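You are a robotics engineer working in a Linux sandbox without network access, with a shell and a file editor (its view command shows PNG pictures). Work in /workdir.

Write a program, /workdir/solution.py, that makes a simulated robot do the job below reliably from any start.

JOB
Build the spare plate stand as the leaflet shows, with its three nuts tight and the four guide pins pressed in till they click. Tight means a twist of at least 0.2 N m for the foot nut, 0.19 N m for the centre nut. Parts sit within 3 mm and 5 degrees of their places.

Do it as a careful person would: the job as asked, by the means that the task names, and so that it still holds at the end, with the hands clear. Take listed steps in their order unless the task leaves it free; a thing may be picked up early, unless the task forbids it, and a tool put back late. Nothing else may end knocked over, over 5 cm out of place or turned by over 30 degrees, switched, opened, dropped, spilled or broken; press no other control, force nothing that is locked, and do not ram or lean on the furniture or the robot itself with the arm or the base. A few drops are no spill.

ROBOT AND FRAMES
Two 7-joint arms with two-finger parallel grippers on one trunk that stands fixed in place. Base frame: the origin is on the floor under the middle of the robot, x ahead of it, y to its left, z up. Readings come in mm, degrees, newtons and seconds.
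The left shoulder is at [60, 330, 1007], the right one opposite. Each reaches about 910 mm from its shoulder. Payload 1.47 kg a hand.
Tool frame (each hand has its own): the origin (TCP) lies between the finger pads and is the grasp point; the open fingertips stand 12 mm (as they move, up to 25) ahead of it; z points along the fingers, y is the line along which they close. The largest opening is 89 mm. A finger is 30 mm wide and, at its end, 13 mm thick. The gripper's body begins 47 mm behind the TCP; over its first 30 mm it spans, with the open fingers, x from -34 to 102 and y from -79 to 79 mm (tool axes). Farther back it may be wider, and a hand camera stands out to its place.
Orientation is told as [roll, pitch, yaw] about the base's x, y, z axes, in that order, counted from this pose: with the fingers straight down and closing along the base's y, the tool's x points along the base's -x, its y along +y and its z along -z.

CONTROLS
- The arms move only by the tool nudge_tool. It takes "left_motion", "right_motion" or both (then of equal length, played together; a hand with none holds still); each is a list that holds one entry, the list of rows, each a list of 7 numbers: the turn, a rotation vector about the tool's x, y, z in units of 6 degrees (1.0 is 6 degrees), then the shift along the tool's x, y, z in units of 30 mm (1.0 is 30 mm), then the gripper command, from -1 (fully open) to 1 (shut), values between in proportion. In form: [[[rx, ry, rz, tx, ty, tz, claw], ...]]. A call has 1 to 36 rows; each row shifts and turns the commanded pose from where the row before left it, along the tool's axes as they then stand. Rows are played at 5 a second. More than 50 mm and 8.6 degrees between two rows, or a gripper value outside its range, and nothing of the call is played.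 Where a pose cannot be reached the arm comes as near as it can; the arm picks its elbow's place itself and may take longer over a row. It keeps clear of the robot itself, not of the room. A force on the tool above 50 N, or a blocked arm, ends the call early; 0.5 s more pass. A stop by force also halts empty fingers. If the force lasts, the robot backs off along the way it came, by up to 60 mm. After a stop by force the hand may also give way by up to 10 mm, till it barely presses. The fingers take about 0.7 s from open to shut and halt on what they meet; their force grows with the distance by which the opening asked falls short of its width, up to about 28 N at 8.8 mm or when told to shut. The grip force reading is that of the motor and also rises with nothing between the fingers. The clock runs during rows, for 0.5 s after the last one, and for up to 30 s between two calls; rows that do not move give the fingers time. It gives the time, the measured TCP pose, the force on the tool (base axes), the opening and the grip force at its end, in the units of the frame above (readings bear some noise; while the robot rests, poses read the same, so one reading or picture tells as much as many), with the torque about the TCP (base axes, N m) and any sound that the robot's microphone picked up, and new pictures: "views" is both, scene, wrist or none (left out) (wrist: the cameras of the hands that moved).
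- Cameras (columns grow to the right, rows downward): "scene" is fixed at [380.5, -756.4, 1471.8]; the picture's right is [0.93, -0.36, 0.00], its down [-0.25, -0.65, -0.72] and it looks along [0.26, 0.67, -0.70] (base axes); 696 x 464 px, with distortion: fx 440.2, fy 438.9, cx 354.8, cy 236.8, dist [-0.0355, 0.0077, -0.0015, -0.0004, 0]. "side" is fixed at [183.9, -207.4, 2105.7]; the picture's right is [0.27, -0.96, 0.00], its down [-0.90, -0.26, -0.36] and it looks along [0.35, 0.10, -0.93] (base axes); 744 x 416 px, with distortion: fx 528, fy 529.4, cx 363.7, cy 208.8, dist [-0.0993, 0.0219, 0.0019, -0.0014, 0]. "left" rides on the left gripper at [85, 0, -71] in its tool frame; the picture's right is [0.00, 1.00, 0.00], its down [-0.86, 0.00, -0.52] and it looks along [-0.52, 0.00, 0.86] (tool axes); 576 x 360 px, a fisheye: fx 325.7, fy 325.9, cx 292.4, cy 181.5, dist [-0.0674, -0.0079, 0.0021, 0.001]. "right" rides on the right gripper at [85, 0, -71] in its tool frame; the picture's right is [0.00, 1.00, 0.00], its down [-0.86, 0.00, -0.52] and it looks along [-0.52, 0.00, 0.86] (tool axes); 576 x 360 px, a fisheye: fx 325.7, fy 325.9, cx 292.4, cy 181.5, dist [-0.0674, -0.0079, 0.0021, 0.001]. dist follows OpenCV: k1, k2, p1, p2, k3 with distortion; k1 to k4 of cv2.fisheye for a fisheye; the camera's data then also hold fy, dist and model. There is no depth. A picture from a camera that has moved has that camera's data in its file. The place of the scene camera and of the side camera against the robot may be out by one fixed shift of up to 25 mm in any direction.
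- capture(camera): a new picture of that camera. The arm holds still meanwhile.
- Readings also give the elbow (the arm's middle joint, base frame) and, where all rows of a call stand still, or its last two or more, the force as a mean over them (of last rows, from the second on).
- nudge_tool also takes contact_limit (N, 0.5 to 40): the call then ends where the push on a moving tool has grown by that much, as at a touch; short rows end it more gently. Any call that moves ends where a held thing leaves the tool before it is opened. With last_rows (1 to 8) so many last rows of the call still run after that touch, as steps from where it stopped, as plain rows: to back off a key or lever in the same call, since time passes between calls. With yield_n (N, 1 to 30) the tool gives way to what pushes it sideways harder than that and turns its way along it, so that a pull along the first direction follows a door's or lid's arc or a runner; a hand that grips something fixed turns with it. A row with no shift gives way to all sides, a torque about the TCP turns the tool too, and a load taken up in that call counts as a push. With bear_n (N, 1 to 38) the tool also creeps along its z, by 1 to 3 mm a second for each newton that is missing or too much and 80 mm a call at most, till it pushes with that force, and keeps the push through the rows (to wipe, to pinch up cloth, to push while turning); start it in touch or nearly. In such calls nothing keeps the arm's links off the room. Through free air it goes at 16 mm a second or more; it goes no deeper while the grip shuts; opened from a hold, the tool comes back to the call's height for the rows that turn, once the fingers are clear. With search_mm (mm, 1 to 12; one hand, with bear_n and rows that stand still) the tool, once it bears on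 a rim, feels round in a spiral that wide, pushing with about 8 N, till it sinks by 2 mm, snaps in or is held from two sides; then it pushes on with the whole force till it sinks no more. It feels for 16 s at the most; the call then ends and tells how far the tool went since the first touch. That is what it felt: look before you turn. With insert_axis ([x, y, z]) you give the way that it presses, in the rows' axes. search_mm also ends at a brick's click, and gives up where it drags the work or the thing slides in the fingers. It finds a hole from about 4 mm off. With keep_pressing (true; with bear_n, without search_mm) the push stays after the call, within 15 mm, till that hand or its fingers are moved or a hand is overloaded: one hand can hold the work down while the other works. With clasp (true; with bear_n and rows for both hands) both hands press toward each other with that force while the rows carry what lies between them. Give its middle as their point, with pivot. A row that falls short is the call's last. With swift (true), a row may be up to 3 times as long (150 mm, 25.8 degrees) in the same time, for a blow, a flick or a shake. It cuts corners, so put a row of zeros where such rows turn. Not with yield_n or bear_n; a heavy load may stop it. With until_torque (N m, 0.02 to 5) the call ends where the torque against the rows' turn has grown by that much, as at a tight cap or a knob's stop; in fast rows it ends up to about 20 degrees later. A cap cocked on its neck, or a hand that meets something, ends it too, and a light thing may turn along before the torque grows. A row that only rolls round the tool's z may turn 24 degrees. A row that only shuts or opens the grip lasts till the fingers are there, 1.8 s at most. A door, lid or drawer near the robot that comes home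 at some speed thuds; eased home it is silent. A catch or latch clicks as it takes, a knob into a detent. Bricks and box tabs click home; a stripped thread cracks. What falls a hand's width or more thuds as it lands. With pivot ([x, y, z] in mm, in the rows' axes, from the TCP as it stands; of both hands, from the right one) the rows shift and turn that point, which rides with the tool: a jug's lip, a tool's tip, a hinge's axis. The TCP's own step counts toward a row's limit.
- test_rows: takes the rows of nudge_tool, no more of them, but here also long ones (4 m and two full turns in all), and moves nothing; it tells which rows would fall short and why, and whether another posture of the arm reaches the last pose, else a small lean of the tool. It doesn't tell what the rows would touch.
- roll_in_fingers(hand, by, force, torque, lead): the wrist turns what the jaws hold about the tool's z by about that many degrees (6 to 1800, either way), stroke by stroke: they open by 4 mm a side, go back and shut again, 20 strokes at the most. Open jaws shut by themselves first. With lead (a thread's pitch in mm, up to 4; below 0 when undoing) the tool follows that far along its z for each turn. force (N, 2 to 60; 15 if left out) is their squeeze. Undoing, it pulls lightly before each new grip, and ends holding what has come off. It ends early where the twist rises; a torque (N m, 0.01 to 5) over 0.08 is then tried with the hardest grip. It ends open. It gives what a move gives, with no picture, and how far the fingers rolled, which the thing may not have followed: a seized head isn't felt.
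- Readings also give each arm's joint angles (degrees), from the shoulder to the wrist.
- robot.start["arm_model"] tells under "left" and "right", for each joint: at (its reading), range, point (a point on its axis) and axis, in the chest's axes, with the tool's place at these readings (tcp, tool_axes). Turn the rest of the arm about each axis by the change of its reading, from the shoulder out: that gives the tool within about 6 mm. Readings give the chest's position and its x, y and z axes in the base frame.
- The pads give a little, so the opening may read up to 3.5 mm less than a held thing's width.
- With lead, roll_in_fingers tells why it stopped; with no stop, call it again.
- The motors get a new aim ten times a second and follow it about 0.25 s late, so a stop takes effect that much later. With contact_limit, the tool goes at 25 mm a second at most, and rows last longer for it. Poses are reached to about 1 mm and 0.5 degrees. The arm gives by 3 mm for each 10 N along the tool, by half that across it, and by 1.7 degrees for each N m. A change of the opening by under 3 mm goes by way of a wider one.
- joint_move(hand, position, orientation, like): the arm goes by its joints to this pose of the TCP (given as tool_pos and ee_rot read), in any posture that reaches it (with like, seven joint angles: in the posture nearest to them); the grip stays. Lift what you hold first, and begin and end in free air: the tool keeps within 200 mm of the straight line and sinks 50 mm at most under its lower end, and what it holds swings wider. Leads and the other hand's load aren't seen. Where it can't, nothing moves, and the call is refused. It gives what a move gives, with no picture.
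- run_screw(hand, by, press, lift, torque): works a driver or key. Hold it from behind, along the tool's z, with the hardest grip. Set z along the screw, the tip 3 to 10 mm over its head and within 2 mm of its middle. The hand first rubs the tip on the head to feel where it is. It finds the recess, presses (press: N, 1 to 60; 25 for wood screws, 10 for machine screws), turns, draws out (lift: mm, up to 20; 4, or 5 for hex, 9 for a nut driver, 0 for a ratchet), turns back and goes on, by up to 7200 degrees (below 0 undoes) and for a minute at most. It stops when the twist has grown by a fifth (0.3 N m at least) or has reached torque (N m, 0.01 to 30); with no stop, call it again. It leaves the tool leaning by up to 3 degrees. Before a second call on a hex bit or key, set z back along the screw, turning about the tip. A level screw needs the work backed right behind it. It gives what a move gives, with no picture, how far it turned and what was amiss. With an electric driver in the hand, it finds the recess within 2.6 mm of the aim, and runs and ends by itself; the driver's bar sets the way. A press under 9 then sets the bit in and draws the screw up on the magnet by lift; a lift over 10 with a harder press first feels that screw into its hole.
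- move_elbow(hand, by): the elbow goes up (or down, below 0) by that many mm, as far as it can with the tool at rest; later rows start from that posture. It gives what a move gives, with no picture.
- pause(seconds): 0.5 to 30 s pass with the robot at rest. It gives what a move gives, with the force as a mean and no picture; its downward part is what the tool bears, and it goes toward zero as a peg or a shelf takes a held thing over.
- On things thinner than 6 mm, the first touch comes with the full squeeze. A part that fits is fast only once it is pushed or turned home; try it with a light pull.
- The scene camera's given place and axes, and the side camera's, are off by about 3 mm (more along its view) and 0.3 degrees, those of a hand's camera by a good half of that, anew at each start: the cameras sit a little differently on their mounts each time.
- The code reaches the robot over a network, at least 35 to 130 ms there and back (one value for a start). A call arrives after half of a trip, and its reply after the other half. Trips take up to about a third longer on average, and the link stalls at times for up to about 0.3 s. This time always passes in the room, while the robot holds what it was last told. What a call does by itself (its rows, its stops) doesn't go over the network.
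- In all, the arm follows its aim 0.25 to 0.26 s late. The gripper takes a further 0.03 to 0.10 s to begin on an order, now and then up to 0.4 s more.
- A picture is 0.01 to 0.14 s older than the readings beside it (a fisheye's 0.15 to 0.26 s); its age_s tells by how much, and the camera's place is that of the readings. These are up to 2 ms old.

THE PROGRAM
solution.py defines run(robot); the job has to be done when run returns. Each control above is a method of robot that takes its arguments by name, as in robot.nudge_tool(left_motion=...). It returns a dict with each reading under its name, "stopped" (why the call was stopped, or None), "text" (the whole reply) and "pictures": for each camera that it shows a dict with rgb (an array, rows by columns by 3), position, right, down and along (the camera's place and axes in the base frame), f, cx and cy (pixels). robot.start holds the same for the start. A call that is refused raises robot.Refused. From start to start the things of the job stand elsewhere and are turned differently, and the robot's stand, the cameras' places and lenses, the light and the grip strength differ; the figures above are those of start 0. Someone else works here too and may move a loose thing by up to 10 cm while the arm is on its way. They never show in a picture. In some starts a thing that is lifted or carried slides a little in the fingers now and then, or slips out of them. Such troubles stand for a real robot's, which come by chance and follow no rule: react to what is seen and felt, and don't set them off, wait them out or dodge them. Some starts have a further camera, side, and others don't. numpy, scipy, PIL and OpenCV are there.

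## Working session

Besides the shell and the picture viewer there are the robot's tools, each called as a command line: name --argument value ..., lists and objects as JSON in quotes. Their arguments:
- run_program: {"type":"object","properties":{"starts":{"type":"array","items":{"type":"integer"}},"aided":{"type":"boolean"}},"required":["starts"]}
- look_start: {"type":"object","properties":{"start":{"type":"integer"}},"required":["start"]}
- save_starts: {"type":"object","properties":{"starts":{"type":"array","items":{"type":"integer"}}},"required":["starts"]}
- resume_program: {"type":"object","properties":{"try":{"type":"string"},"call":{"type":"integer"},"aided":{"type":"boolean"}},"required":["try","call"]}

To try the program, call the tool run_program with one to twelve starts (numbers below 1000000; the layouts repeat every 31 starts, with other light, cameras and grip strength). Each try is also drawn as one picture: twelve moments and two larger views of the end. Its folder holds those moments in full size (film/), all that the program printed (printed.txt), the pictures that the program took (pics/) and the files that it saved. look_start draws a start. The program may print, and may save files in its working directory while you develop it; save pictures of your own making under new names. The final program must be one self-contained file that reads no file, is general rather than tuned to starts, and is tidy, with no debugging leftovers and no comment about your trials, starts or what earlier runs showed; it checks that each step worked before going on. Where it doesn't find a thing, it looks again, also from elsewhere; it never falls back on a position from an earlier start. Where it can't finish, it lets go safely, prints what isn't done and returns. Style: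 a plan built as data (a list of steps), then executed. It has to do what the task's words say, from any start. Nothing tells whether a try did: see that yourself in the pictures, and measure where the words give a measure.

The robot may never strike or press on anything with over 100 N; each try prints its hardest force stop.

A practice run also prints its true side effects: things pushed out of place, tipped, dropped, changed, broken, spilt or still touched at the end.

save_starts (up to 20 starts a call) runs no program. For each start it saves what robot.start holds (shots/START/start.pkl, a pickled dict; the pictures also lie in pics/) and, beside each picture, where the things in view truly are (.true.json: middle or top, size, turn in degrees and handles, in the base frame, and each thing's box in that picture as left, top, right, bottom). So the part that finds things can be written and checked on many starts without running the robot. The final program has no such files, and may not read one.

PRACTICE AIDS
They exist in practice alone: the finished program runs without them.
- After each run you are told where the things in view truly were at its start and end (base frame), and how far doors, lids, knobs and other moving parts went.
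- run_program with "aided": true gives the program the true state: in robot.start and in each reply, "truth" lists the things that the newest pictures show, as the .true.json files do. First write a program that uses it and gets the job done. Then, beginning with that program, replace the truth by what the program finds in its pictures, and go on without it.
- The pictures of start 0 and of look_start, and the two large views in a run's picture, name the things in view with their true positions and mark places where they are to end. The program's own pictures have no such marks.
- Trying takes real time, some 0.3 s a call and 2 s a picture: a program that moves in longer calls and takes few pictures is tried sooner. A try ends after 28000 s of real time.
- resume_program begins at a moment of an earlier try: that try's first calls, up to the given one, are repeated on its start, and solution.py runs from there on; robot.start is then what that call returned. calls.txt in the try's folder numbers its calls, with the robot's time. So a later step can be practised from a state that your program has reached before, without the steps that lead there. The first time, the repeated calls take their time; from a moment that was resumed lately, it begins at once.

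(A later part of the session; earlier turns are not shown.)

run_program --starts '[78,79,80,82,83,84,85,86,87,88,89,90]' --aided true

```text
start 78: the program ran to its end; ended at 1376 s after 722 calls; force stops 0; side effects: none; picture: runs/031_start78/film.png
truly, at the start (base frame, mm): stand column middle [675.0, 238.0, 808.0], turned -3.0 degrees; stand slide middle [716.0, 26.0, 785.0], turned -11.0 degrees; nest carrier middle [557.0, -340.0, 760.0], turned -89.0 degrees; nest rail middle [545.0, 306.0, 748.0], turned -177.0 degrees; nest rail middle [542.0, 117.0, 748.0], turned 96.0 degrees; foot nut middle [634.0, 109.0, 748.0], turned -36.0 degrees; foot nut middle [653.0, -331.0, 748.0], turned -68.0 degrees; centre nut middle [830.0, -41.0, 746.0], turned 35.0 degrees; guide pin middle [479.0, -230.0, 759.0], turned -74.0 degrees; guide pin middle [561.0, -644.0, 759.0], turned -49.0 degrees; guide pin middle [662.0, -506.0, 759.0], turned 44.0 degrees; guide pin middle [481.0, -475.0, 759.0], turned 72.0 degrees; wooden rest middle [557.0, -340.0, 746.0], turned -89.0 degrees; stand base middle [580.0, -125.0, 757.0], turned -90.0 degrees; parts holder middle [580.0, -530.0, 748.0], turned -90.0 degrees; leaflet middle [806.0, -388.0, 873.0], turned -90.0 degrees
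truly, at the end (base frame, mm): stand column middle [580.0, -125.0, 821.0], turned -90.0 degrees; stand slide middle [580.0, -125.0, 879.0], turned -90.0 degrees; nest carrier middle [579.0, -125.0, 911.0], turned 90.0 degrees; nest rail middle [610.0, -125.0, 921.0], turned 90.0 degrees; nest rail middle [548.0, -125.0, 921.0], turned 90.0 degrees; foot nut middle [579.0, -47.0, 767.0], turned -20.0 degrees; foot nut middle [579.0, -203.0, 767.0], turned -113.0 degrees; centre nut middle [580.0, -125.0, 919.0], turned 16.0 degrees; guide pin middle [529.0, -63.0, 924.0], turned 106.0 degrees; guide pin middle [630.0, -187.0, 924.0], turned -33.0 degrees; guide pin middle [529.0, -187.0, 925.0], turned 73.0 degrees; guide pin middle [630.0, -63.0, 925.0], turned 102.0 degrees; steriliser tin middle [480.0, 702.0, 758.0], turned -90.0 degrees; tin lid middle [480.0, 488.0, 757.0], turned -90.0 degrees
put the slide in the column: the part slipped out of the left hand
lay the carrier on the slide: the part slipped out of the right hand
The stand is built.
END call 722 t 1376 real 1792 cpu 139

start 79: the program ran to its end; ended at 1405 s after 723 calls; force stops 0; side effects: none; picture: runs/031_start79/film.png
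truly, at the start (base frame, mm): stand column middle [777.0, 324.0, 808.0], turned -136.0 degrees; stand slide middle [687.0, 129.0, 785.0], turned 36.0 degrees; nest carrier middle [506.0, -195.0, 760.0], turned -106.0 degrees; nest rail middle [523.0, 348.0, 748.0], turned 8.0 degrees; nest rail middle [533.0, 229.0, 748.0], turned 54.0 degrees; foot nut middle [633.0, 403.0, 748.0], turned 148.0 degrees; foot nut middle [635.0, -136.0, 748.0], turned -129.0 degrees; centre nut middle [762.0, 45.0, 746.0], turned 72.0 degrees; guide pin middle [454.0, -370.0, 759.0], turned 90.0 degrees; guide pin middle [430.0, -463.0, 759.0], turned 6.0 degrees; guide pin middle [436.0, -319.0, 759.0], turned 19.0 degrees; guide pin middle [613.0, -232.0, 759.0], turned -95.0 degrees; wooden rest middle [506.0, -195.0, 746.0], turned -106.0 degrees; stand base middle [530.0, 25.0, 757.0], turned -90.0 degrees; parts holder middle [530.0, -380.0, 748.0], turned -90.0 degrees; leaflet middle [783.0, -253.0, 873.0], turned -90.0 degrees
truly, at the end (base frame, mm): stand column middle [529.0, 25.0, 821.0], turned 91.0 degrees; stand slide middle [529.0, 25.0, 879.0], turned -89.0 degrees; nest carrier middle [530.0, 25.0, 911.0], turned -89.0 degrees; nest rail middle [560.0, 25.0, 921.0], turned -89.0 degrees; nest rail middle [499.0, 24.0, 921.0], turned 90.0 degrees; foot nut middle [529.0, -53.0, 767.0], turned 38.0 degrees; foot nut middle [527.0, 103.0, 767.0], turned -121.0 degrees; centre nut middle [529.0, 25.0, 919.0], turned 36.0 degrees; guide pin middle [480.0, -38.0, 925.0], turned -90.0 degrees; guide pin middle [580.0, -37.0, 925.0], turned 7.0 degrees; guide pin middle [579.0, 87.0, 925.0], turned -163.0 degrees; guide pin middle [479.0, 86.0, 925.0], turned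 -81.0 degrees; tin lid middle [430.0, 638.0, 757.0], turned -90.0 degrees
The stand is built.
END call 723 t 1405 real 1631 cpu 87

start 80: the program ran to its end; ended at 1331 s after 678 calls; force stops 0; side effects: none; picture: runs/031_start80/film.png
truly, at the start (base frame, mm): stand column middle [754.0, 388.0, 808.0], turned -62.0 degrees; stand slide middle [676.0, 217.0, 785.0], turned -47.0 degrees; nest carrier middle [541.0, -182.0, 760.0], turned -71.0 degrees; nest rail middle [508.0, 287.0, 748.0], turned -7.0 degrees; nest rail middle [476.0, 460.0, 748.0], turned -52.0 degrees; foot nut middle [652.0, 35.0, 748.0], turned 177.0 degrees; foot nut middle [430.0, -7.0, 748.0], turned 170.0 degrees; centre nut middle [725.0, 24.0, 746.0], turned 173.0 degrees; guide pin middle [491.0, -65.0, 759.0], turned 147.0 degrees; guide pin middle [630.0, -352.0, 759.0], turned -126.0 degrees; guide pin middle [641.0, -407.0, 759.0], turned 124.0 degrees; guide pin middle [524.0, -406.0, 759.0], turned -135.0 degrees; wooden rest middle [520.0, -165.0, 746.0], turned -90.0 degrees; stand base middle [530.0, 75.0, 757.0], turned -90.0 degrees; parts holder middle [530.0, -330.0, 748.0], turned -90.0 degrees
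truly, at the end (base frame, mm): stand column middle [528.0, 76.0, 821.0], turned -89.0 degrees; stand slide middle [528.0, 76.0, 879.0], turned -89.0 degrees; nest carrier middle [528.0, 76.0, 911.0], turned -90.0 degrees; nest rail middle [497.0, 75.0, 921.0], turned -90.0 degrees; nest rail middle [559.0, 76.0, 921.0], turned -90.0 degrees; foot nut middle [527.0, 153.0, 767.0], turned -167.0 degrees; foot nut middle [529.0, -3.0, 767.0], turned 80.0 degrees; centre nut middle [528.0, 76.0, 919.0], turned 141.0 degrees; guide pin middle [477.0, 137.0, 925.0], turned -2.0 degrees; guide pin middle [578.0, 138.0, 925.0], turned -94.0 degrees; guide pin middle [579.0, 14.0, 925.0], turned 155.0 degrees; guide pin middle [478.0, 13.0, 925.0], turned 60.0 degrees; tin lid middle [430.0, 688.0, 757.0], turned -90.0 degrees
The stand is built.
END call 678 t 1331 real 1569 cpu 87

start 82: the program ran to its end; ended at 1268 s after 644 calls; force stops 0; side effects: none; picture: runs/031_start82/film.png
truly, at the start (base frame, mm): stand column middle [626.0, 224.0, 808.0], turned -89.0 degrees; stand slide middle [736.0, 214.0, 785.0], turned -21.0 degrees; nest carrier middle [520.0, -315.0, 760.0], turned -90.0 degrees; nest rail middle [504.0, 338.0, 748.0], turned -173.0 degrees; nest rail middle [516.0, 139.0, 748.0], turned -96.0 degrees; foot nut middle [463.0, 238.0, 748.0], turned -92.0 degrees; foot nut middle [670.0, 55.0, 748.0], turned 121.0 degrees; centre nut middle [425.0, -227.0, 746.0], turned 102.0 degrees; guide pin middle [614.0, -306.0, 759.0], turned 109.0 degrees; guide pin middle [629.0, -349.0, 759.0], turned 63.0 degrees; guide pin middle [610.0, -428.0, 759.0], turned 118.0 degrees; guide pin middle [457.0, -451.0, 759.0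], turned -145.0 degrees; stand base middle [530.0, -75.0, 757.0], turned -90.0 degrees; wooden rest middle [520.0, -315.0, 746.0], turned -90.0 degrees; leaflet middle [763.0, -308.0, 873.0], turned -93.0 degrees; parts holder middle [530.0, -480.0, 748.0], turned -90.0 degrees
truly, at the end (base frame, mm): stand column middle [529.0, -75.0, 821.0], turned -90.0 degrees; stand slide middle [529.0, -74.0, 879.0], turned -90.0 degrees; nest carrier middle [529.0, -75.0, 911.0], turned -91.0 degrees; nest rail middle [560.0, -75.0, 921.0], turned 89.0 degrees; nest rail middle [498.0, -75.0, 921.0], turned -91.0 degrees; foot nut middle [529.0, -153.0, 767.0], turned -4.0 degrees; foot nut middle [529.0, 3.0, 767.0], turned -46.0 degrees; centre nut middle [529.0, -74.0, 919.0], turned 98.0 degrees; guide pin middle [479.0, -12.0, 925.0], turned -132.0 degrees; guide pin middle [580.0, -13.0, 924.0], turned 31.0 degrees; guide pin middle [579.0, -137.0, 924.0], turned 149.0 degrees; guide pin middle [478.0, -136.0, 924.0], turned -115.0 degrees; tin lid middle [430.0, 538.0, 757.0], turned -90.0 degrees; steriliser tin middle [430.0, 752.0, 758.0], turned -90.0 degrees
The stand is built.
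END call 644 t 1268 real 1513 cpu 94

start 83: the program ran to its end; ended at 1292 s after 658 calls; force stops 0; side effects: none; picture: runs/031_start83/film.png
truly, at the start (base frame, mm): stand column middle [703.0, 82.0, 808.0], turned -170.0 degrees; stand slide middle [695.0, -73.0, 785.0], turned 37.0 degrees; nest carrier middle [491.0, -377.0, 760.0], turned -83.0 degrees; nest rail middle [524.0, 161.0, 748.0], turned 83.0 degrees; nest rail middle [683.0, 246.0, 748.0], turned -110.0 degrees; foot nut middle [480.0, 59.0, 748.0], turned 70.0 degrees; foot nut middle [422.0, -240.0, 748.0], turned -88.0 degrees; centre nut middle [636.0, 9.0, 746.0], turned 3.0 degrees; guide pin middle [435.0, -198.0, 759.0], turned -143.0 degrees; guide pin middle [599.0, -419.0, 759.0], turned -117.0 degrees; guide pin middle [520.0, -606.0, 759.0], turned -122.0 degrees; guide pin middle [622.0, -276.0, 759.0], turned 156.0 degrees; wooden rest middle [491.0, -377.0, 746.0], turned -83.0 degrees; stand base middle [530.0, -125.0, 757.0], turned -90.0 degrees; parts holder middle [530.0, -530.0, 748.0], turned -90.0 degrees; leaflet middle [771.0, -408.0, 873.0], turned -89.0 degrees
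truly, at the end (base frame, mm): stand column middle [530.0, -125.0, 821.0], turned 90.0 degrees; stand slide middle [530.0, -125.0, 879.0], turned 90.0 degrees; nest carrier middle [530.0, -125.0, 911.0], turned 90.0 degrees; nest rail middle [499.0, -124.0, 921.0], turned 90.0 degrees; nest rail middle [561.0, -125.0, 921.0], turned 90.0 degrees; foot nut middle [529.0, -47.0, 767.0], turned 171.0 degrees; foot nut middle [530.0, -203.0, 767.0], turned 85.0 degrees; centre nut middle [530.0, -125.0, 919.0], turned -48.0 degrees; guide pin middle [480.0, -63.0, 924.0], turned -129.0 degrees; guide pin middle [480.0, -187.0, 925.0], turned -87.0 degrees; guide pin middle [580.0, -187.0, 924.0], turned -108.0 degrees; guide pin middle [581.0, -63.0, 924.0], turned -159.0 degrees; steriliser tin middle [430.0, 702.0, 758.0], turned -90.0 degrees; tin lid middle [430.0, 488.0, 757.0], turned -90.0 degrees
The stand is built.
END call 658 t 1292 real 1544 cpu 93

start 84: the program ran to its end; ended at 1260 s after 662 calls; force stops 0; side effects: none; picture: runs/031_start84/film.png
truly, at the start (base frame, mm): stand column middle [853.0, 200.0, 808.0], turned 34.0 degrees; stand slide middle [754.0, 19.0, 785.0], turned 82.0 degrees; nest carrier middle [673.0, -355.0, 755.0], turned 34.0 degrees; nest rail middle [717.0, 284.0, 748.0], turned -89.0 degrees; nest rail middle [552.0, 304.0, 748.0], turned 73.0 degrees; foot nut middle [540.0, -283.0, 748.0], turned -38.0 degrees; foot nut middle [608.0, 140.0, 748.0], turned 17.0 degrees; centre nut middle [726.0, -510.0, 746.0], turned -150.0 degrees; guide pin middle [545.0, -420.0, 759.0], turned -88.0 degrees; guide pin middle [519.0, -380.0, 759.0], turned 176.0 degrees; guide pin middle [699.0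, -592.0, 759.0], turned 82.0 degrees; guide pin middle [550.0, -463.0, 759.0], turned -141.0 degrees; stand base middle [630.0, -125.0, 757.0], turned -90.0 degrees; wooden rest middle [616.0, -371.0, 746.0], turned -89.0 degrees; tin lid middle [530.0, 488.0, 757.0], turned -90.0 degrees
truly, at the end (base frame, mm): stand column middle [628.0, -125.0, 821.0], turned -89.0 degrees; stand slide middle [629.0, -125.0, 879.0], turned 91.0 degrees; nest carrier middle [629.0, -125.0, 911.0], turned 91.0 degrees; nest rail middle [598.0, -125.0, 921.0], turned -89.0 degrees; nest rail middle [660.0, -125.0, 921.0], turned 91.0 degrees; foot nut middle [629.0, -203.0, 767.0], turned -145.0 degrees; foot nut middle [627.0, -47.0, 767.0], turned 106.0 degrees; centre nut middle [629.0, -125.0, 919.0], turned -137.0 degrees; guide pin middle [678.0, -62.0, 925.0], turned -44.0 degrees; guide pin middle [578.0, -64.0, 925.0], turned -34.0 degrees; guide pin middle [679.0, -186.0, 925.0], turned -111.0 degrees; guide pin middle [579.0, -188.0, 924.0], turned -110.0 degrees
The stand is built.
END call 662 t 1260 real 1481 cpu 78

start 85: the program ran to its end; ended at 1324 s after 707 calls; force stops 0; side effects: none; picture: runs/031_start85/film.png
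truly, at the start (base frame, mm): stand column middle [690.0, 269.0, 808.0], turned 83.0 degrees; stand slide middle [475.0, 189.0, 785.0], turned -36.0 degrees; nest carrier middle [506.0, -266.0, 760.0], turned -103.0 degrees; nest rail middle [698.0, 17.0, 748.0], turned -10.0 degrees; nest rail middle [489.0, 328.0, 748.0], turned 46.0 degrees; foot nut middle [592.0, 134.0, 748.0], turned 5.0 degrees; foot nut middle [620.0, -222.0, 748.0], turned 51.0 degrees; centre nut middle [563.0, 212.0, 746.0], turned 69.0 degrees; guide pin middle [615.0, -501.0, 759.0], turned -157.0 degrees; guide pin middle [433.0, -446.0, 759.0], turned 7.0 degrees; guide pin middle [621.0, -357.0, 759.0], turned 13.0 degrees; guide pin middle [487.0, -545.0, 759.0], turned -172.0 degrees; stand base middle [530.0, -25.0, 757.0], turned -90.0 degrees; wooden rest middle [506.0, -266.0, 746.0], turned -103.0 degrees; parts holder middle [530.0, -430.0, 748.0], turned -90.0 degrees
truly, at the end (base frame, mm): stand column middle [529.0, -25.0, 821.0], turned -89.0 degrees; stand slide middle [529.0, -26.0, 879.0], turned -89.0 degrees; nest carrier middle [529.0, -26.0, 911.0], turned -90.0 degrees; nest rail middle [498.0, -25.0, 921.0], turned -90.0 degrees; nest rail middle [560.0, -25.0, 921.0], turned -90.0 degrees; foot nut middle [528.0, 53.0, 767.0], turned 108.0 degrees; foot nut middle [529.0, -103.0, 767.0], turned 50.0 degrees; centre nut middle [529.0, -26.0, 919.0], turned 20.0 degrees; guide pin middle [478.0, -88.0, 925.0], turned 38.0 degrees; guide pin middle [579.0, 36.0, 924.0], turned -159.0 degrees; guide pin middle [479.0, 36.0, 925.0], turned -153.0 degrees; guide pin middle [579.0, -88.0, 924.0], turned -158.0 degrees; tin lid middle [430.0, 588.0, 757.0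], turned -90.0 degrees; steriliser tin middle [430.0, 802.0, 758.0], turned -90.0 degrees
The stand is built.
END call 707 t 1324 real 1616 cpu 89

start 86: the program ran to its end; ended at 1385 s after 708 calls; force stops 0; side effects: none; picture: runs/031_start86/film.png
truly, at the start (base frame, mm): stand column middle [721.0, 280.0, 808.0], turned -74.0 degrees; stand slide middle [876.0, 123.0, 785.0], turned -155.0 degrees; nest carrier middle [599.0, -275.0, 760.0], turned -86.0 degrees; nest rail middle [552.0, 382.0, 748.0], turned -49.0 degrees; nest rail middle [642.0, 400.0, 748.0], turned -92.0 degrees; foot nut middle [736.0, -139.0, 748.0], turned -67.0 degrees; foot nut middle [566.0, 174.0, 748.0], turned 23.0 degrees; centre nut middle [761.0, 104.0, 746.0], turned -63.0 degrees; guide pin middle [703.0, -442.0, 759.0], turned -24.0 degrees; guide pin middle [709.0, -296.0, 759.0], turned 4.0 degrees; guide pin middle [592.0, -515.0, 759.0], turned 149.0 degrees; guide pin middle [733.0, -181.0, 759.0], turned 84.0 degrees; stand base middle [630.0, -25.0, 757.0], turned -90.0 degrees; wooden rest middle [599.0, -275.0, 746.0], turned -86.0 degrees; parts holder middle [630.0, -430.0, 748.0], turned -90.0 degrees
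truly, at the end (base frame, mm): stand column middle [628.0, -25.0, 821.0], turned -89.0 degrees; stand slide middle [628.0, -25.0, 879.0], turned 90.0 degrees; nest carrier middle [628.0, -25.0, 911.0], turned -90.0 degrees; nest rail middle [597.0, -25.0, 921.0], turned -90.0 degrees; nest rail middle [660.0, -34.0, 925.0], turned 90.0 degrees; foot nut middle [629.0, -103.0, 767.0], turned -70.0 degrees; foot nut middle [628.0, 53.0, 767.0], turned 111.0 degrees; centre nut middle [628.0, -25.0, 919.0], turned -96.0 degrees; guide pin middle [578.0, -87.0, 925.0], turned 6.0 degrees; guide pin middle [678.0, 37.0, 925.0], turned 35.0 degrees; guide pin middle [679.0, -87.0, 924.0], turned 150.0 degrees; guide pin middle [578.0, 37.0, 924.0], turned 68.0 degrees; tin lid middle [530.0, 588.0, 757.0], turned -90.0 degrees
The stand is built.
END call 708 t 1385 real 1587 cpu 85

start 87: the program ran to its end; ended at 1334 s after 699 calls; force stops 0; side effects: none; picture: runs/031_start87/film.png
truly, at the start (base frame, mm): stand column middle [742.0, 330.0, 808.0], turned -131.0 degrees; stand slide middle [500.0, 224.0, 785.0], turned 82.0 degrees; nest carrier middle [576.0, -244.0, 757.0], turned -176.0 degrees; nest rail middle [554.0, 318.0, 748.0], turned -91.0 degrees; nest rail middle [604.0, 277.0, 748.0], turned 101.0 degrees; foot nut middle [659.0, 185.0, 748.0], turned -65.0 degrees; foot nut middle [711.0, 104.0, 748.0], turned -94.0 degrees; centre nut middle [548.0, -121.0, 746.0], turned -4.0 degrees; guide pin middle [646.0, -345.0, 759.0], turned 101.0 degrees; guide pin middle [449.0, -144.0, 759.0], turned 165.0 degrees; guide pin middle [537.0, -474.0, 759.0], turned -15.0 degrees; guide pin middle [442.0, -437.0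, 759.0], turned 91.0 degrees; stand base middle [530.0, 25.0, 757.0], turned -90.0 degrees; wooden rest middle [530.0, -217.0, 746.0], turned -89.0 degrees; parts holder middle [530.0, -380.0, 748.0], turned -90.0 degrees; leaflet middle [784.0, -265.0, 873.0], turned -90.0 degrees
truly, at the end (base frame, mm): stand column middle [528.0, 25.0, 821.0], turned 90.0 degrees; stand slide middle [528.0, 26.0, 879.0], turned 90.0 degrees; nest carrier middle [528.0, 26.0, 911.0], turned -90.0 degrees; nest rail middle [559.0, 26.0, 921.0], turned -90.0 degrees; nest rail middle [497.0, 25.0, 921.0], turned 90.0 degrees; foot nut middle [528.0, 103.0, 767.0], turned 66.0 degrees; foot nut middle [529.0, -53.0, 767.0], turned 66.0 degrees; centre nut middle [528.0, 26.0, 919.0], turned 22.0 degrees; guide pin middle [578.0, 88.0, 924.0], turned 131.0 degrees; guide pin middle [477.0, 87.0, 925.0], turned 30.0 degrees; guide pin middle [578.0, -36.0, 925.0], turned -14.0 degrees; guide pin middle [478.0, -37.0, 925.0], turned -75.0 degrees; tin lid middle [430.0, 638.0, 757.0], turned -90.0 degrees
The stand is built.
END call 699 t 1334 real 1607 cpu 91

start 88: the program ran to its end; ended at 1872 s after 1007 calls; force stops 0; side effects: none; picture: runs/031_start88/film.png
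truly, at the start (base frame, mm): stand column middle [844.0, 35.0, 808.0], turned -149.0 degrees; stand slide middle [582.0, 78.0, 785.0], turned 90.0 degrees; nest carrier middle [679.0, -369.0, 756.0], turned -20.0 degrees; nest rail middle [760.0, 194.0, 748.0], turned -97.0 degrees; nest rail middle [622.0, 260.0, 748.0], turned -61.0 degrees; foot nut middle [816.0, -159.0, 748.0], turned 101.0 degrees; foot nut middle [658.0, 106.0, 748.0], turned -56.0 degrees; centre nut middle [535.0, -119.0, 746.0], turned -97.0 degrees; guide pin middle [697.0, -572.0, 759.0], turned 170.0 degrees; guide pin middle [529.0, -470.0, 759.0], turned -67.0 degrees; guide pin middle [590.0, -611.0, 759.0], turned -149.0 degrees; guide pin middle [547.0, -346.0, 759.0], turned -166.0 degrees; wooden rest middle [616.0, -381.0, 746.0], turned -92.0 degrees; stand base middle [630.0, -125.0, 757.0], turned -90.0 degrees
truly, at the end (base frame, mm): stand column middle [628.0, -125.0, 821.0], turned -89.0 degrees; stand slide middle [628.0, -124.0, 879.0], turned -89.0 degrees; nest carrier middle [628.0, -124.0, 911.0], turned 91.0 degrees; nest rail middle [597.0, -124.0, 921.0], turned -89.0 degrees; nest rail middle [659.0, -124.0, 921.0], turned -89.0 degrees; foot nut middle [629.0, -203.0, 767.0], turned -141.0 degrees; foot nut middle [627.0, -47.0, 767.0], turned 108.0 degrees; centre nut middle [628.0, -124.0, 919.0], turned 124.0 degrees; guide pin middle [677.0, -62.0, 924.0], turned -144.0 degrees; guide pin middle [576.0, -63.0, 925.0], turned 99.0 degrees; guide pin middle [578.0, -187.0, 925.0], turned -118.0 degrees; guide pin middle [678.0, -186.0, 925.0], turned 154.0 degrees
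put the slide in the column: the stand is not where it was
put the slide in the column: the slide on its edge is no longer in the hand
put the slide in the column: the part slipped out of the left hand
lay rail 1: the part slipped out of the left hand
The stand is built.
END call 1007 t 1872 real 1978 cpu 169

start 89: the program ran to its end; ended at 1416 s after 724 calls; force stops 0; side effects: none; picture: runs/031_start89/film.png
truly, at the start (base frame, mm): stand column middle [723.0, 123.0, 808.0], turned -180.0 degrees; stand slide middle [551.0, 198.0, 785.0], turned -8.0 degrees; nest carrier middle [567.0, -260.0, 760.0], turned -99.0 degrees; nest rail middle [463.0, 243.0, 748.0], turned -88.0 degrees; nest rail middle [514.0, 313.0, 748.0], turned -96.0 degrees; foot nut middle [618.0, 365.0, 748.0], turned 72.0 degrees; foot nut middle [652.0, 221.0, 748.0], turned 58.0 degrees; centre nut middle [442.0, -184.0, 746.0], turned -112.0 degrees; guide pin middle [614.0, -436.0, 759.0], turned -33.0 degrees; guide pin middle [582.0, -507.0, 759.0], turned 98.0 degrees; guide pin middle [438.0, -126.0, 759.0], turned 18.0 degrees; guide pin middle [474.0, -522.0, 759.0], turned 164.0 degrees; stand base middle [530.0, -25.0, 757.0], turned -90.0 degrees; wooden rest middle [567.0, -260.0, 746.0], turned -99.0 degrees; parts holder middle [530.0, -430.0, 748.0], turned -90.0 degrees; leaflet middle [784.0, -315.0, 873.0], turned -90.0 degrees
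truly, at the end (base frame, mm): stand column middle [528.0, -24.0, 821.0], turned 91.0 degrees; stand slide middle [528.0, -24.0, 879.0], turned -90.0 degrees; nest carrier middle [528.0, -24.0, 911.0], turned -90.0 degrees; nest rail middle [497.0, -23.0, 921.0], turned -90.0 degrees; nest rail middle [559.0, -23.0, 921.0], turned -90.0 degrees; foot nut middle [529.0, -102.0, 767.0], turned -37.0 degrees; foot nut middle [527.0, 54.0, 767.0], turned 114.0 degrees; centre nut middle [528.0, -24.0, 919.0], turned -117.0 degrees; guide pin middle [577.0, 39.0, 925.0], turned 163.0 degrees; guide pin middle [478.0, -86.0, 925.0], turned 115.0 degrees; guide pin middle [477.0, 38.0, 925.0], turned 2.0 degrees; guide pin middle [578.0, -85.0, 925.0], turned 179.0 degrees; tin lid middle [430.0, 588.0, 757.0], turned -90.0 degrees; steriliser tin middle [430.0, 802.0, 758.0], turned -90.0 degrees
The stand is built.
END call 724 t 1416 real 1663 cpu 92

start 90: the program ran to its end; ended at 1594 s after 829 calls; force stops 0; side effects: none; picture: runs/031_start90/film.png
truly, at the start (base frame, mm): stand column middle [660.0, 285.0, 808.0], turned -86.0 degrees; stand slide middle [479.0, 254.0, 785.0], turned -101.0 degrees; nest carrier middle [587.0, -181.0, 748.0], turned -89.0 degrees; nest rail middle [559.0, 438.0, 748.0], turned 180.0 degrees; nest rail middle [785.0, 269.0, 748.0], turned 105.0 degrees; foot nut middle [562.0, 287.0, 748.0], turned -129.0 degrees; foot nut middle [681.0, 63.0, 748.0], turned -93.0 degrees; centre nut middle [589.0, 182.0, 746.0], turned -121.0 degrees; guide pin middle [443.0, -307.0, 759.0], turned 69.0 degrees; guide pin middle [547.0, -481.0, 759.0], turned -51.0 degrees; guide pin middle [619.0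, -325.0, 759.0], turned -100.0 degrees; guide pin middle [531.0, -306.0, 759.0], turned -95.0 degrees; wooden rest middle [520.0, -215.0, 746.0], turned -90.0 degrees; stand base middle [530.0, 25.0, 757.0], turned -90.0 degrees; parts holder middle [530.0, -380.0, 748.0], turned -90.0 degrees; leaflet middle [773.0, -269.0, 873.0], turned -91.0 degrees
truly, at the end (base frame, mm): stand column middle [528.0, 25.0, 821.0], turned -89.0 degrees; stand slide middle [528.0, 25.0, 879.0], turned 91.0 degrees; nest carrier middle [528.0, 26.0, 911.0], turned -90.0 degrees; nest rail middle [559.0, 26.0, 921.0], turned 90.0 degrees; nest rail middle [497.0, 25.0, 921.0], turned 90.0 degrees; foot nut middle [529.0, -53.0, 767.0], turned 21.0 degrees; foot nut middle [526.0, 103.0, 767.0], turned 96.0 degrees; centre nut middle [528.0, 25.0, 919.0], turned -125.0 degrees; guide pin middle [478.0, 87.0, 925.0], turned 99.0 degrees; guide pin middle [579.0, -36.0, 924.0], turned -51.0 degrees; guide pin middle [478.0, -37.0, 925.0], turned 80.0 degrees; guide pin middle [578.0, 88.0, 924.0], turned -125.0 degrees; tin lid middle [430.0, 638.0, 757.0], turned -90.0 degrees
put on the second foot nut: the part slipped out of the left hand
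put on the second foot nut: the part slipped out of the left hand
The stand is built.
END call 829 t 1594 real 1756 cpu 117
```

```bash
cd /workdir; awk '/STEP 13/,/STEP 15/' runs/031_start86/trace.txt | sed 's/T\[.*w\([0-9]\)/w\1/' | cut -c1-200; awk '/STEP 19/,0' runs/031_start86/trace.txt | grep -v "^[0-9]" | cut -c1-200
```

```text
  [522 1108] STEP 13 lay rail 1
  [522 1108] plan fit left rail [552.73 381.4  740.     0.     0.   131.4 ] lean 10.0 cost 3.08 goal [596.68 -25.72 911.96] cpu 0.14
523 1114.0 nudge r25  [280.5, -617.7, 1119.6] [0.0, -0.1, 127.2] F[0.5, 0.8, -0.5] w88.9 0.1 J[-31, -22, -16]  
524 1119.3 nudge l23  [574.0, 361.3, 830.6] [-0.2, 10.1, 131.5] F[-0.1, 0.4, 0.7] w29.8 0.1 J[9, 16, -15]  
525 1120.4 pause l {'seconds': 0.5} [574.0, 361.2, 830.5] [-0.2, 10.0, 131.4] F[-0.2, -1.0, 0.0] w29.8 0.1 J[9, 16, -15]  
  [526 1120] fit still_there fit rail [552.07 381.31 740.     0.     0.   131.38] change [-0.66 -0.1   0.    0.    0.   -0.02] sup 0.99
527 1122.6 nudge l3 {'contact_limit': 8} [569.0, 359.1, 800.2] [0.3, 10.2, 131.6] F[-0.5, 0.7, -0.3] w29.8 0.0 J[10, 20, -16]  
528 1124.3 nudge l2 {'contact_limit': 8} [569.9, 359.9, 774.8] [-0.2, 10.0, 131.4] F[-0.2, -0.5, -0.7] w29.8 0.1 J[9, 23, -14]  
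529 1125.4 pause l {'seconds': 0.5} [569.7, 359.8, 773.8] [-0.2, 10.1, 131.4] F[-0.1, -0.1, -0.1] w29.8 0.1 J[9, 23, -14]  
  [530 1125] fit still_there fit rail [552.05 381.55 740.     0.     0.   131.33] change [-0.02  0.24  0.    0.    0.   -0.05] sup 1.0
531 1126.6 nudge l1  [570.8, 359.4, 770.8] [-0.2, 10.1, 131.4] F[0.1, 0.3, 0.0] w29.8 0.2 J[9, 24, -14]  
532 1128.0 nudge l1  [572.2, 359.5, 771.4] [-0.2, 9.7, 131.1] F[-0.6, -0.8, 2.7] w18.1 27.6 J[9, 24, -14]  
533 1129.1 pause l {'seconds': 0.5} [572.1, 359.6, 771.4] [-0.2, 9.7, 131.1] F[1.3, 0.2, 0.3] w18.1 27.6 J[9, 24, -14]  
  [534 1129] fit carry_out take rail [552.35 381.89 740.03  -0.19  -0.08 130.82] change [-0.28 -0.17  0.03  0.06  0.06 -0.31] sup 1.0
535 1130.6 nudge l3  [570.8, 359.7, 794.8] [-0.1, 9.8, 131.1] F[-0.4, -0.7, -0.8] w18.1 28.5 J[10, 21, -15]  
536 1135.1 nudge l19  [597.3, -57.5, 977.2] [-0.1, 9.9, 90.4] F[-0.2, 0.1, -0.9] w18.1 27.6 J[33, 35, 0]  
537 1136.2 pause l {'seconds': 0.5} [597.2, -56.5, 975.9] [0.0, 9.9, 90.5] F[0.8, -0.3, -0.6] w18.1 27.7 J[33, 35, 0]  
  [538 1136] load rail change [-0.14 -0.2  -0.23 -0.01 -0.01  0.04] sup 1.0 mid [596.82 -26.96 952.2 ] ([597.0, -27.0, 952.0], -90.0, 0)
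  [538 1136] stand 0.92 [-0.2   0.24 -0.02 -0.01 -0.   -0.41]
  [538 1136] fit take_aim sight_stand carrier [627.91 -25.85 901.97  -0.     0.    89.62] change [-0.03 -0.03  0.01 -0.   -0.   -0.14] sup 0.96
539 1137.8 nudge l1  [596.9, -54.8, 957.8] [0.0, 9.9, 90.0] F[-0.7, 0.2, -1.7] w18.1 27.6 J[33, 35, 0]  
540 1138.9 pause l {'seconds': 0.5} [596.9, -54.9, 958.5] [0.0, 9.9, 90.0] F[0.6, -0.1, -1.6] w18.1 28.1 J[33, 35, 0]  
  [541 1139] load rail change [-0.15 -0.46 -0.2  -0.01 -0.01  0.04] sup 1.0 mid [597.03 -25.36 934.82] ([597.0, -25.0, 935.0], -90.0, 0)
  [541 1139] stand 0.96 [ 0.08 -0.12  0.01 -0.01 -0.    0.18]
  [541 1139] fit take_aim sight_stand carrier [628.01 -25.82 902.01  -0.     0.01  89.68] change [-0.03 -0.06  0.04 -0.   -0.   -0.11] sup 0.98
542 1140.3 nudge l1  [596.5, -54.4, 955.1] [0.0, 9.9, 90.0] F[-0.8, 0.2, -1.5] w18.1 27.7 J[33, 35, 0]  
543 1141.1 nudge l1  [595.6, -55.6, 953.7] [0.0, 9.9, 90.0] F[-0.5, 0.2, 0.5] w18.1 27.7 J[33, 35, 0]  
544 1142.1 nudge l1  [597.2, -55.3, 954.3] [0.1, 9.3, 90.0] F[-0.9, -0.5, -1.5] w18.1 28.0 J[33, 36, 0]  
545 1143.6 nudge l4 {'contact_limit': 4} [596.6, -54.5, 945.1] [-0.3, 10.1, 89.6] F[2.4, -1.4, 0.2] w18.1 28.4 J[33, 35, 0]  
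  [545 1144] height 1.32
546 1144.4 nudge l1  [596.6, -55.0, 944.4] [-0.2, 9.8, 89.6] F[-0.4, 1.1, 3.8] w18.1 27.6 J[33, 35, 0]  
547 1145.5 nudge l1  [596.7, -54.8, 943.2] [-0.2, 9.8, 89.6] F[-0.7, -0.6, -0.5] w29.7 0.0 J[33, 35, 0]  
548 1146.5 nudge l2  [597.1, -55.2, 974.1] [-0.2, 9.8, 89.6] F[-0.9, -0.2, -0.6] w29.7 0.0 J[33, 35, 0]  
549 1147.6 pause l {'seconds': 0.5} [597.0, -55.2, 973.7] [-0.2, 9.8, 89.6] F[0.6, -0.1, 1.1] w29.7 0.1 J[33, 35, 0]  
  [550 1148] fit set_in confirm rail [596.49 -25.16 912.07  -0.01  -0.03  89.41] change [-0.02  0.48  0.06  0.03 -0.   -0.27] sup 1.0
  [550 1148] confirm rail 1.0 0.53 [0.71]
  [550 1148] STEP 14 lay rail 2
  [550 1148] plan fit left rail [642.26 389.75 740.     0.     0.    88.24] lean 10.0 cost 3.47 goal [659.5  -26.   912.01] cpu 0.08
551 1155.4 nudge l30  [639.5, 347.4, 830.2] [-0.1, 9.9, -91.8] F[-0.1, 0.3, -0.8] w29.7 0.0 J[30, 35, -34]  
552 1156.5 move_ l {'by': 150} [639.6, 347.3, 830.3] [-0.1, 9.9, -91.8] F[0.3, -0.5, -0.2] w29.7 0.1 J[24, 33, -26]  ['left hand out of reach, approached as far as the arm can: row 1']
553 1157.6 pause l {'seconds': 0.5} [639.7, 347.3, 830.3] [-0.1, 9.8, -91.8] F[0.0, 0.4, -0.2] w29.7 0.0 J[24, 33, -26]  
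  [554 1158] fit still_there fit rail [641.4  389.77 740.     0.     0.    88.29] change [-0.86  0.03  0.    0.    0.    0.04] sup 0.82
  [554 1158] fit still_there fit rail [641.4  389.95 740.     0.     0.    88.28] change [-0.86  0.2   0.    0.    0.    0.04] sup 0.84
555 1160.6 nudge l3 {'contact_limit': 8} [640.5, 345.9, 799.1] [-0.1, 9.8, -91.8] F[0.4, 0.2, 0.6] w29.7 0.0 J[22, 36, -24]  
556 1162.2 nudge l2 {'contact_limit': 8} [640.9, 347.3, 773.9] [0.1, 10.3, -91.8] F[0.7, -0.8, 0.5] w29.7 0.0 J[22, 38, -24]  
557 1163.3 pause l {'seconds': 0.5} [640.9, 347.4, 774.2] [0.1, 10.3, -91.8] F[-0.8, -0.1, 0.7] w29.7 0.0 J[22, 38, -24]  
  [558 1163] fit still_there fit rail [641.53 389.84 740.     0.     0.    88.27] change [ 0.13  0.06  0.    0.    0.   -0.01] sup 0.86
559 1164.5 nudge l1  [640.4, 346.3, 769.9] [0.2, 10.3, -91.7] F[0.5, 0.2, -0.2] w29.7 0.0 J[22, 38, -24]  
560 1165.7 nudge l1  [640.2, 346.3, 769.8] [0.0, 9.9, -91.4] F[-1.0, -0.6, 0.1] w18.1 27.6 J[22, 39, -23]  
561 1166.8 pause l {'seconds': 0.5} [640.2, 346.3, 769.8] [0.0, 9.9, -91.4] F[-0.6, -0.6, -0.4] w18.1 28.2 J[22, 39, -23]  
  [562 1167] fit carry_out take rail [641.53 389.81 739.93   0.     0.08  88.29] change [ 0.27 -0.03 -0.07 -0.08  0.   -0.31] sup 0.9
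563 1168.4 nudge l3  [639.7, 346.7, 794.5] [0.0, 9.9, -91.5] F[-0.1, -0.3, -1.3] w18.1 27.9 J[22, 36, -24]  
564 1175.5 nudge l31  [661.2, 15.8, 971.6] [0.1, 9.8, 90.1] F[0.4, -0.2, -1.3] w18.1 28.3 J[19, 42, 10]  
565 1176.7 pause l {'seconds': 0.5} [661.3, 15.9, 972.1] [0.0, 9.8, 90.2] F[0.3, 0.0, -0.9] w18.1 28.0 J[19, 42, 10]  
  [566 1177] load rail change [ 0.01  0.14 -0.15 -0.   -0.04 -0.04] sup 0.9 mid [661.04 -27.6  950.01] ([661.0, -37.0, 950.0], 90.0, 0)
  [566 1177] stand 0.92 [ 0.23  0.33  0.03  0.    0.01 -0.03]
  [566 1177] fit take_aim sight_stand carrier [627.57 -25.76 902.02  -0.     0.01  89.59] change [-0.11 -0.17  0.01 -0.    0.   -0.07] sup 0.93
567 1178.4 nudge l1  [659.3, 17.0, 957.1] [0.1, 10.3, 89.6] F[0.3, 0.4, -0.6] w18.1 27.8 J[18, 41, 11]  
568 1179.5 pause l {'seconds': 0.5} [659.4, 17.0, 957.3] [0.0, 10.3, 89.6] F[0.1, -0.2, -1.6] w18.1 27.2 J[18, 41, 11]  
  [569 1180] load rail change [ 0.01  0.35 -0.14 -0.   -0.04 -0.04] sup 0.88 mid [658.48 -26.68 935.59] ([659.0, -36.0, 936.0], 90.0, 0)
  [569 1180] stand 0.87 [ 0.49 -0.02  0.04  0.    0.01  0.02]
  [569 1180] fit take_aim sight_stand carrier [627.51 -25.45 902.03  -0.     0.01  89.57] change [-0.09 -0.18  0.   -0.    0.   -0.04] sup 0.96
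570 1181.0 nudge l1  [659.2, 18.4, 952.4] [-0.3, 9.8, 90.0] F[-0.4, -0.1, 0.1] w18.1 27.7 J[18, 40, 10]  
571 1181.8 nudge l1  [659.3, 18.5, 952.4] [0.1, 10.2, 90.1] F[-0.2, 0.1, -0.9] w18.1 27.6 J[18, 41, 11]  
572 1182.6 nudge l1  [659.5, 17.6, 952.2] [0.2, 10.1, 89.5] F[0.9, 0.6, -0.4] w18.1 28.1 J[18, 41, 11]  
573 1184.0 nudge l4 {'contact_limit': 4} [660.1, 18.3, 943.6] [0.1, 10.2, 90.0] F[-1.4, 0.1, 2.4] w18.1 28.0 J[18, 41, 11]  
  [573 1184] height 1.79
574 1184.9 nudge l1 {'contact_limit': 9} [660.5, 18.3, 943.3] [-0.1, 10.3, 90.0] F[-2.7, 0.6, 5.9] w18.1 28.1 J[18, 41, 11]  
  [574 1185] height feel 1.57
575 1187.1 nudge l8 {'bear_n': 7, 'yield_n': 1, 'insert_axis': [-0.1788, 0.0017, 0.9839]} [660.5, 18.3, 943.3] [-0.2, 10.3, 90.0] F[-0.2, 0.2, 5.9] w18.1 28.1 J[18, 41, 11]  
  [575 1187] height bear 1.57
576 1187.9 nudge l1  [660.2, 18.8, 943.4] [0.0, 10.2, 90.1] F[-0.2, -0.3, 3.8] w18.1 27.8 J[18, 41, 11]  
577 1189.8 nudge l1  [660.2, 18.8, 943.2] [0.0, 10.2, 90.1] F[0.5, 0.1, 0.1] w29.4 0.0 J[18, 41, 11]  
578 1190.8 nudge l2  [659.9, 19.3, 969.4] [-0.2, 9.8, 90.1] F[0.1, -0.7, 0.7] w29.4 0.0 J[18, 41, 10]  
579 1192.0 pause l {'seconds': 0.5} [660.0, 19.3, 969.4] [-0.2, 9.8, 90.1] F[-0.1, 0.2, -0.1] w29.4 0.1 J[18, 41, 10]  
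  [580 1192] fit set_in confirm rail [659.61 -25.69 912.11   0.01   0.02  89.59] change [ 0.6  -0.01  0.08 -0.01  0.01  0.02] sup 0.61
  [580 1192] confirm rail 0.61 0.63 [0.71]
  [580 1192] STEP 15 press in guide pin 1
  [698 1364] STEP 19 check the rails and pins
  [707 1378] stand 0.78 [-0.08 -0.89  0.03  0.   -0.   -0.07]
  [707 1378] fit inspect sight_stand carrier [628.4  -25.25 902.22   0.     0.01  90.25] change [-0.14  0.02  0.03 -0.   -0.    0.01] sup 0.87
  [707 1378] fit inspect confirm rail [597.44 -25.41 912.31   0.06   0.01  89.99] change [ 0.54 -0.03  0.09 -0.    0.06 -0.26] sup 0.94
  [707 1378] confirm rail 0.94 0.83 [0.83 0.85 0.86]
  [707 1378] fit inspect confirm rail [660.36 -25.12 912.58  -0.03   0.02  90.12] change [ 0.46 -0.01  0.36 -0.   -0.03 -0.13] sup 0.59
  [707 1378] confirm rail 0.59 0.59 [0.85 0.78 0.75]
  [707 1378] fit inspect confirm guide pin [577.69  36.17 904.33  -0.04   0.02  90.25] change [-0.44 -0.37  0.12 -0.01 -0.04  0.  ] sup 0.79
  [707 1378] confirm guide pin 0.79 0.47 [0.67 0.48 0.72]
  [707 1378] fit inspect confirm guide pin [678.63  37.02 904.31   0.04   0.03  90.25] change [ 0.49  0.05  0.1  -0.02  0.04 -0.  ] sup 0.71
  [707 1378] confirm guide pin 0.71 0.52 [0.62 0.48 0.6 ]
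  [707 1378] fit inspect confirm guide pin [578.27 -87.91 904.35  -0.03  -0.02  90.25] change [-0.4  -0.44  0.12  0.03 -0.03  0.  ] sup 0.89
  [707 1378] confirm guide pin 0.89 0.46 [0.75 0.76 0.85]
  [707 1378] fit inspect confirm guide pin [678.48 -87.55 904.3    0.    -0.02  90.25] change [-0.19 -0.51  0.07  0.03  0.    0.  ] sup 0.82
  [707 1378] confirm guide pin 0.82 0.53 [0.84 0.57 0.43]
  [707 1378] STEP 20 take the hands away
The stand is built.
END call 708 t 1385 real 1587 cpu 85
```

```bash
cd /workdir; grep "\] rail" runs/031_start86/trace.txt; OMP_NUM_THREADS=1 python dev/vv.py 031_start86 554 558 562 569 580 2>&1 | grep -v Gimbal
```

```text
  [47 88] rail [552.73 381.4  740.     0.     0.   131.4 ]
  [47 88] rail [642.26 389.75 740.     0.     0.    88.24]
```

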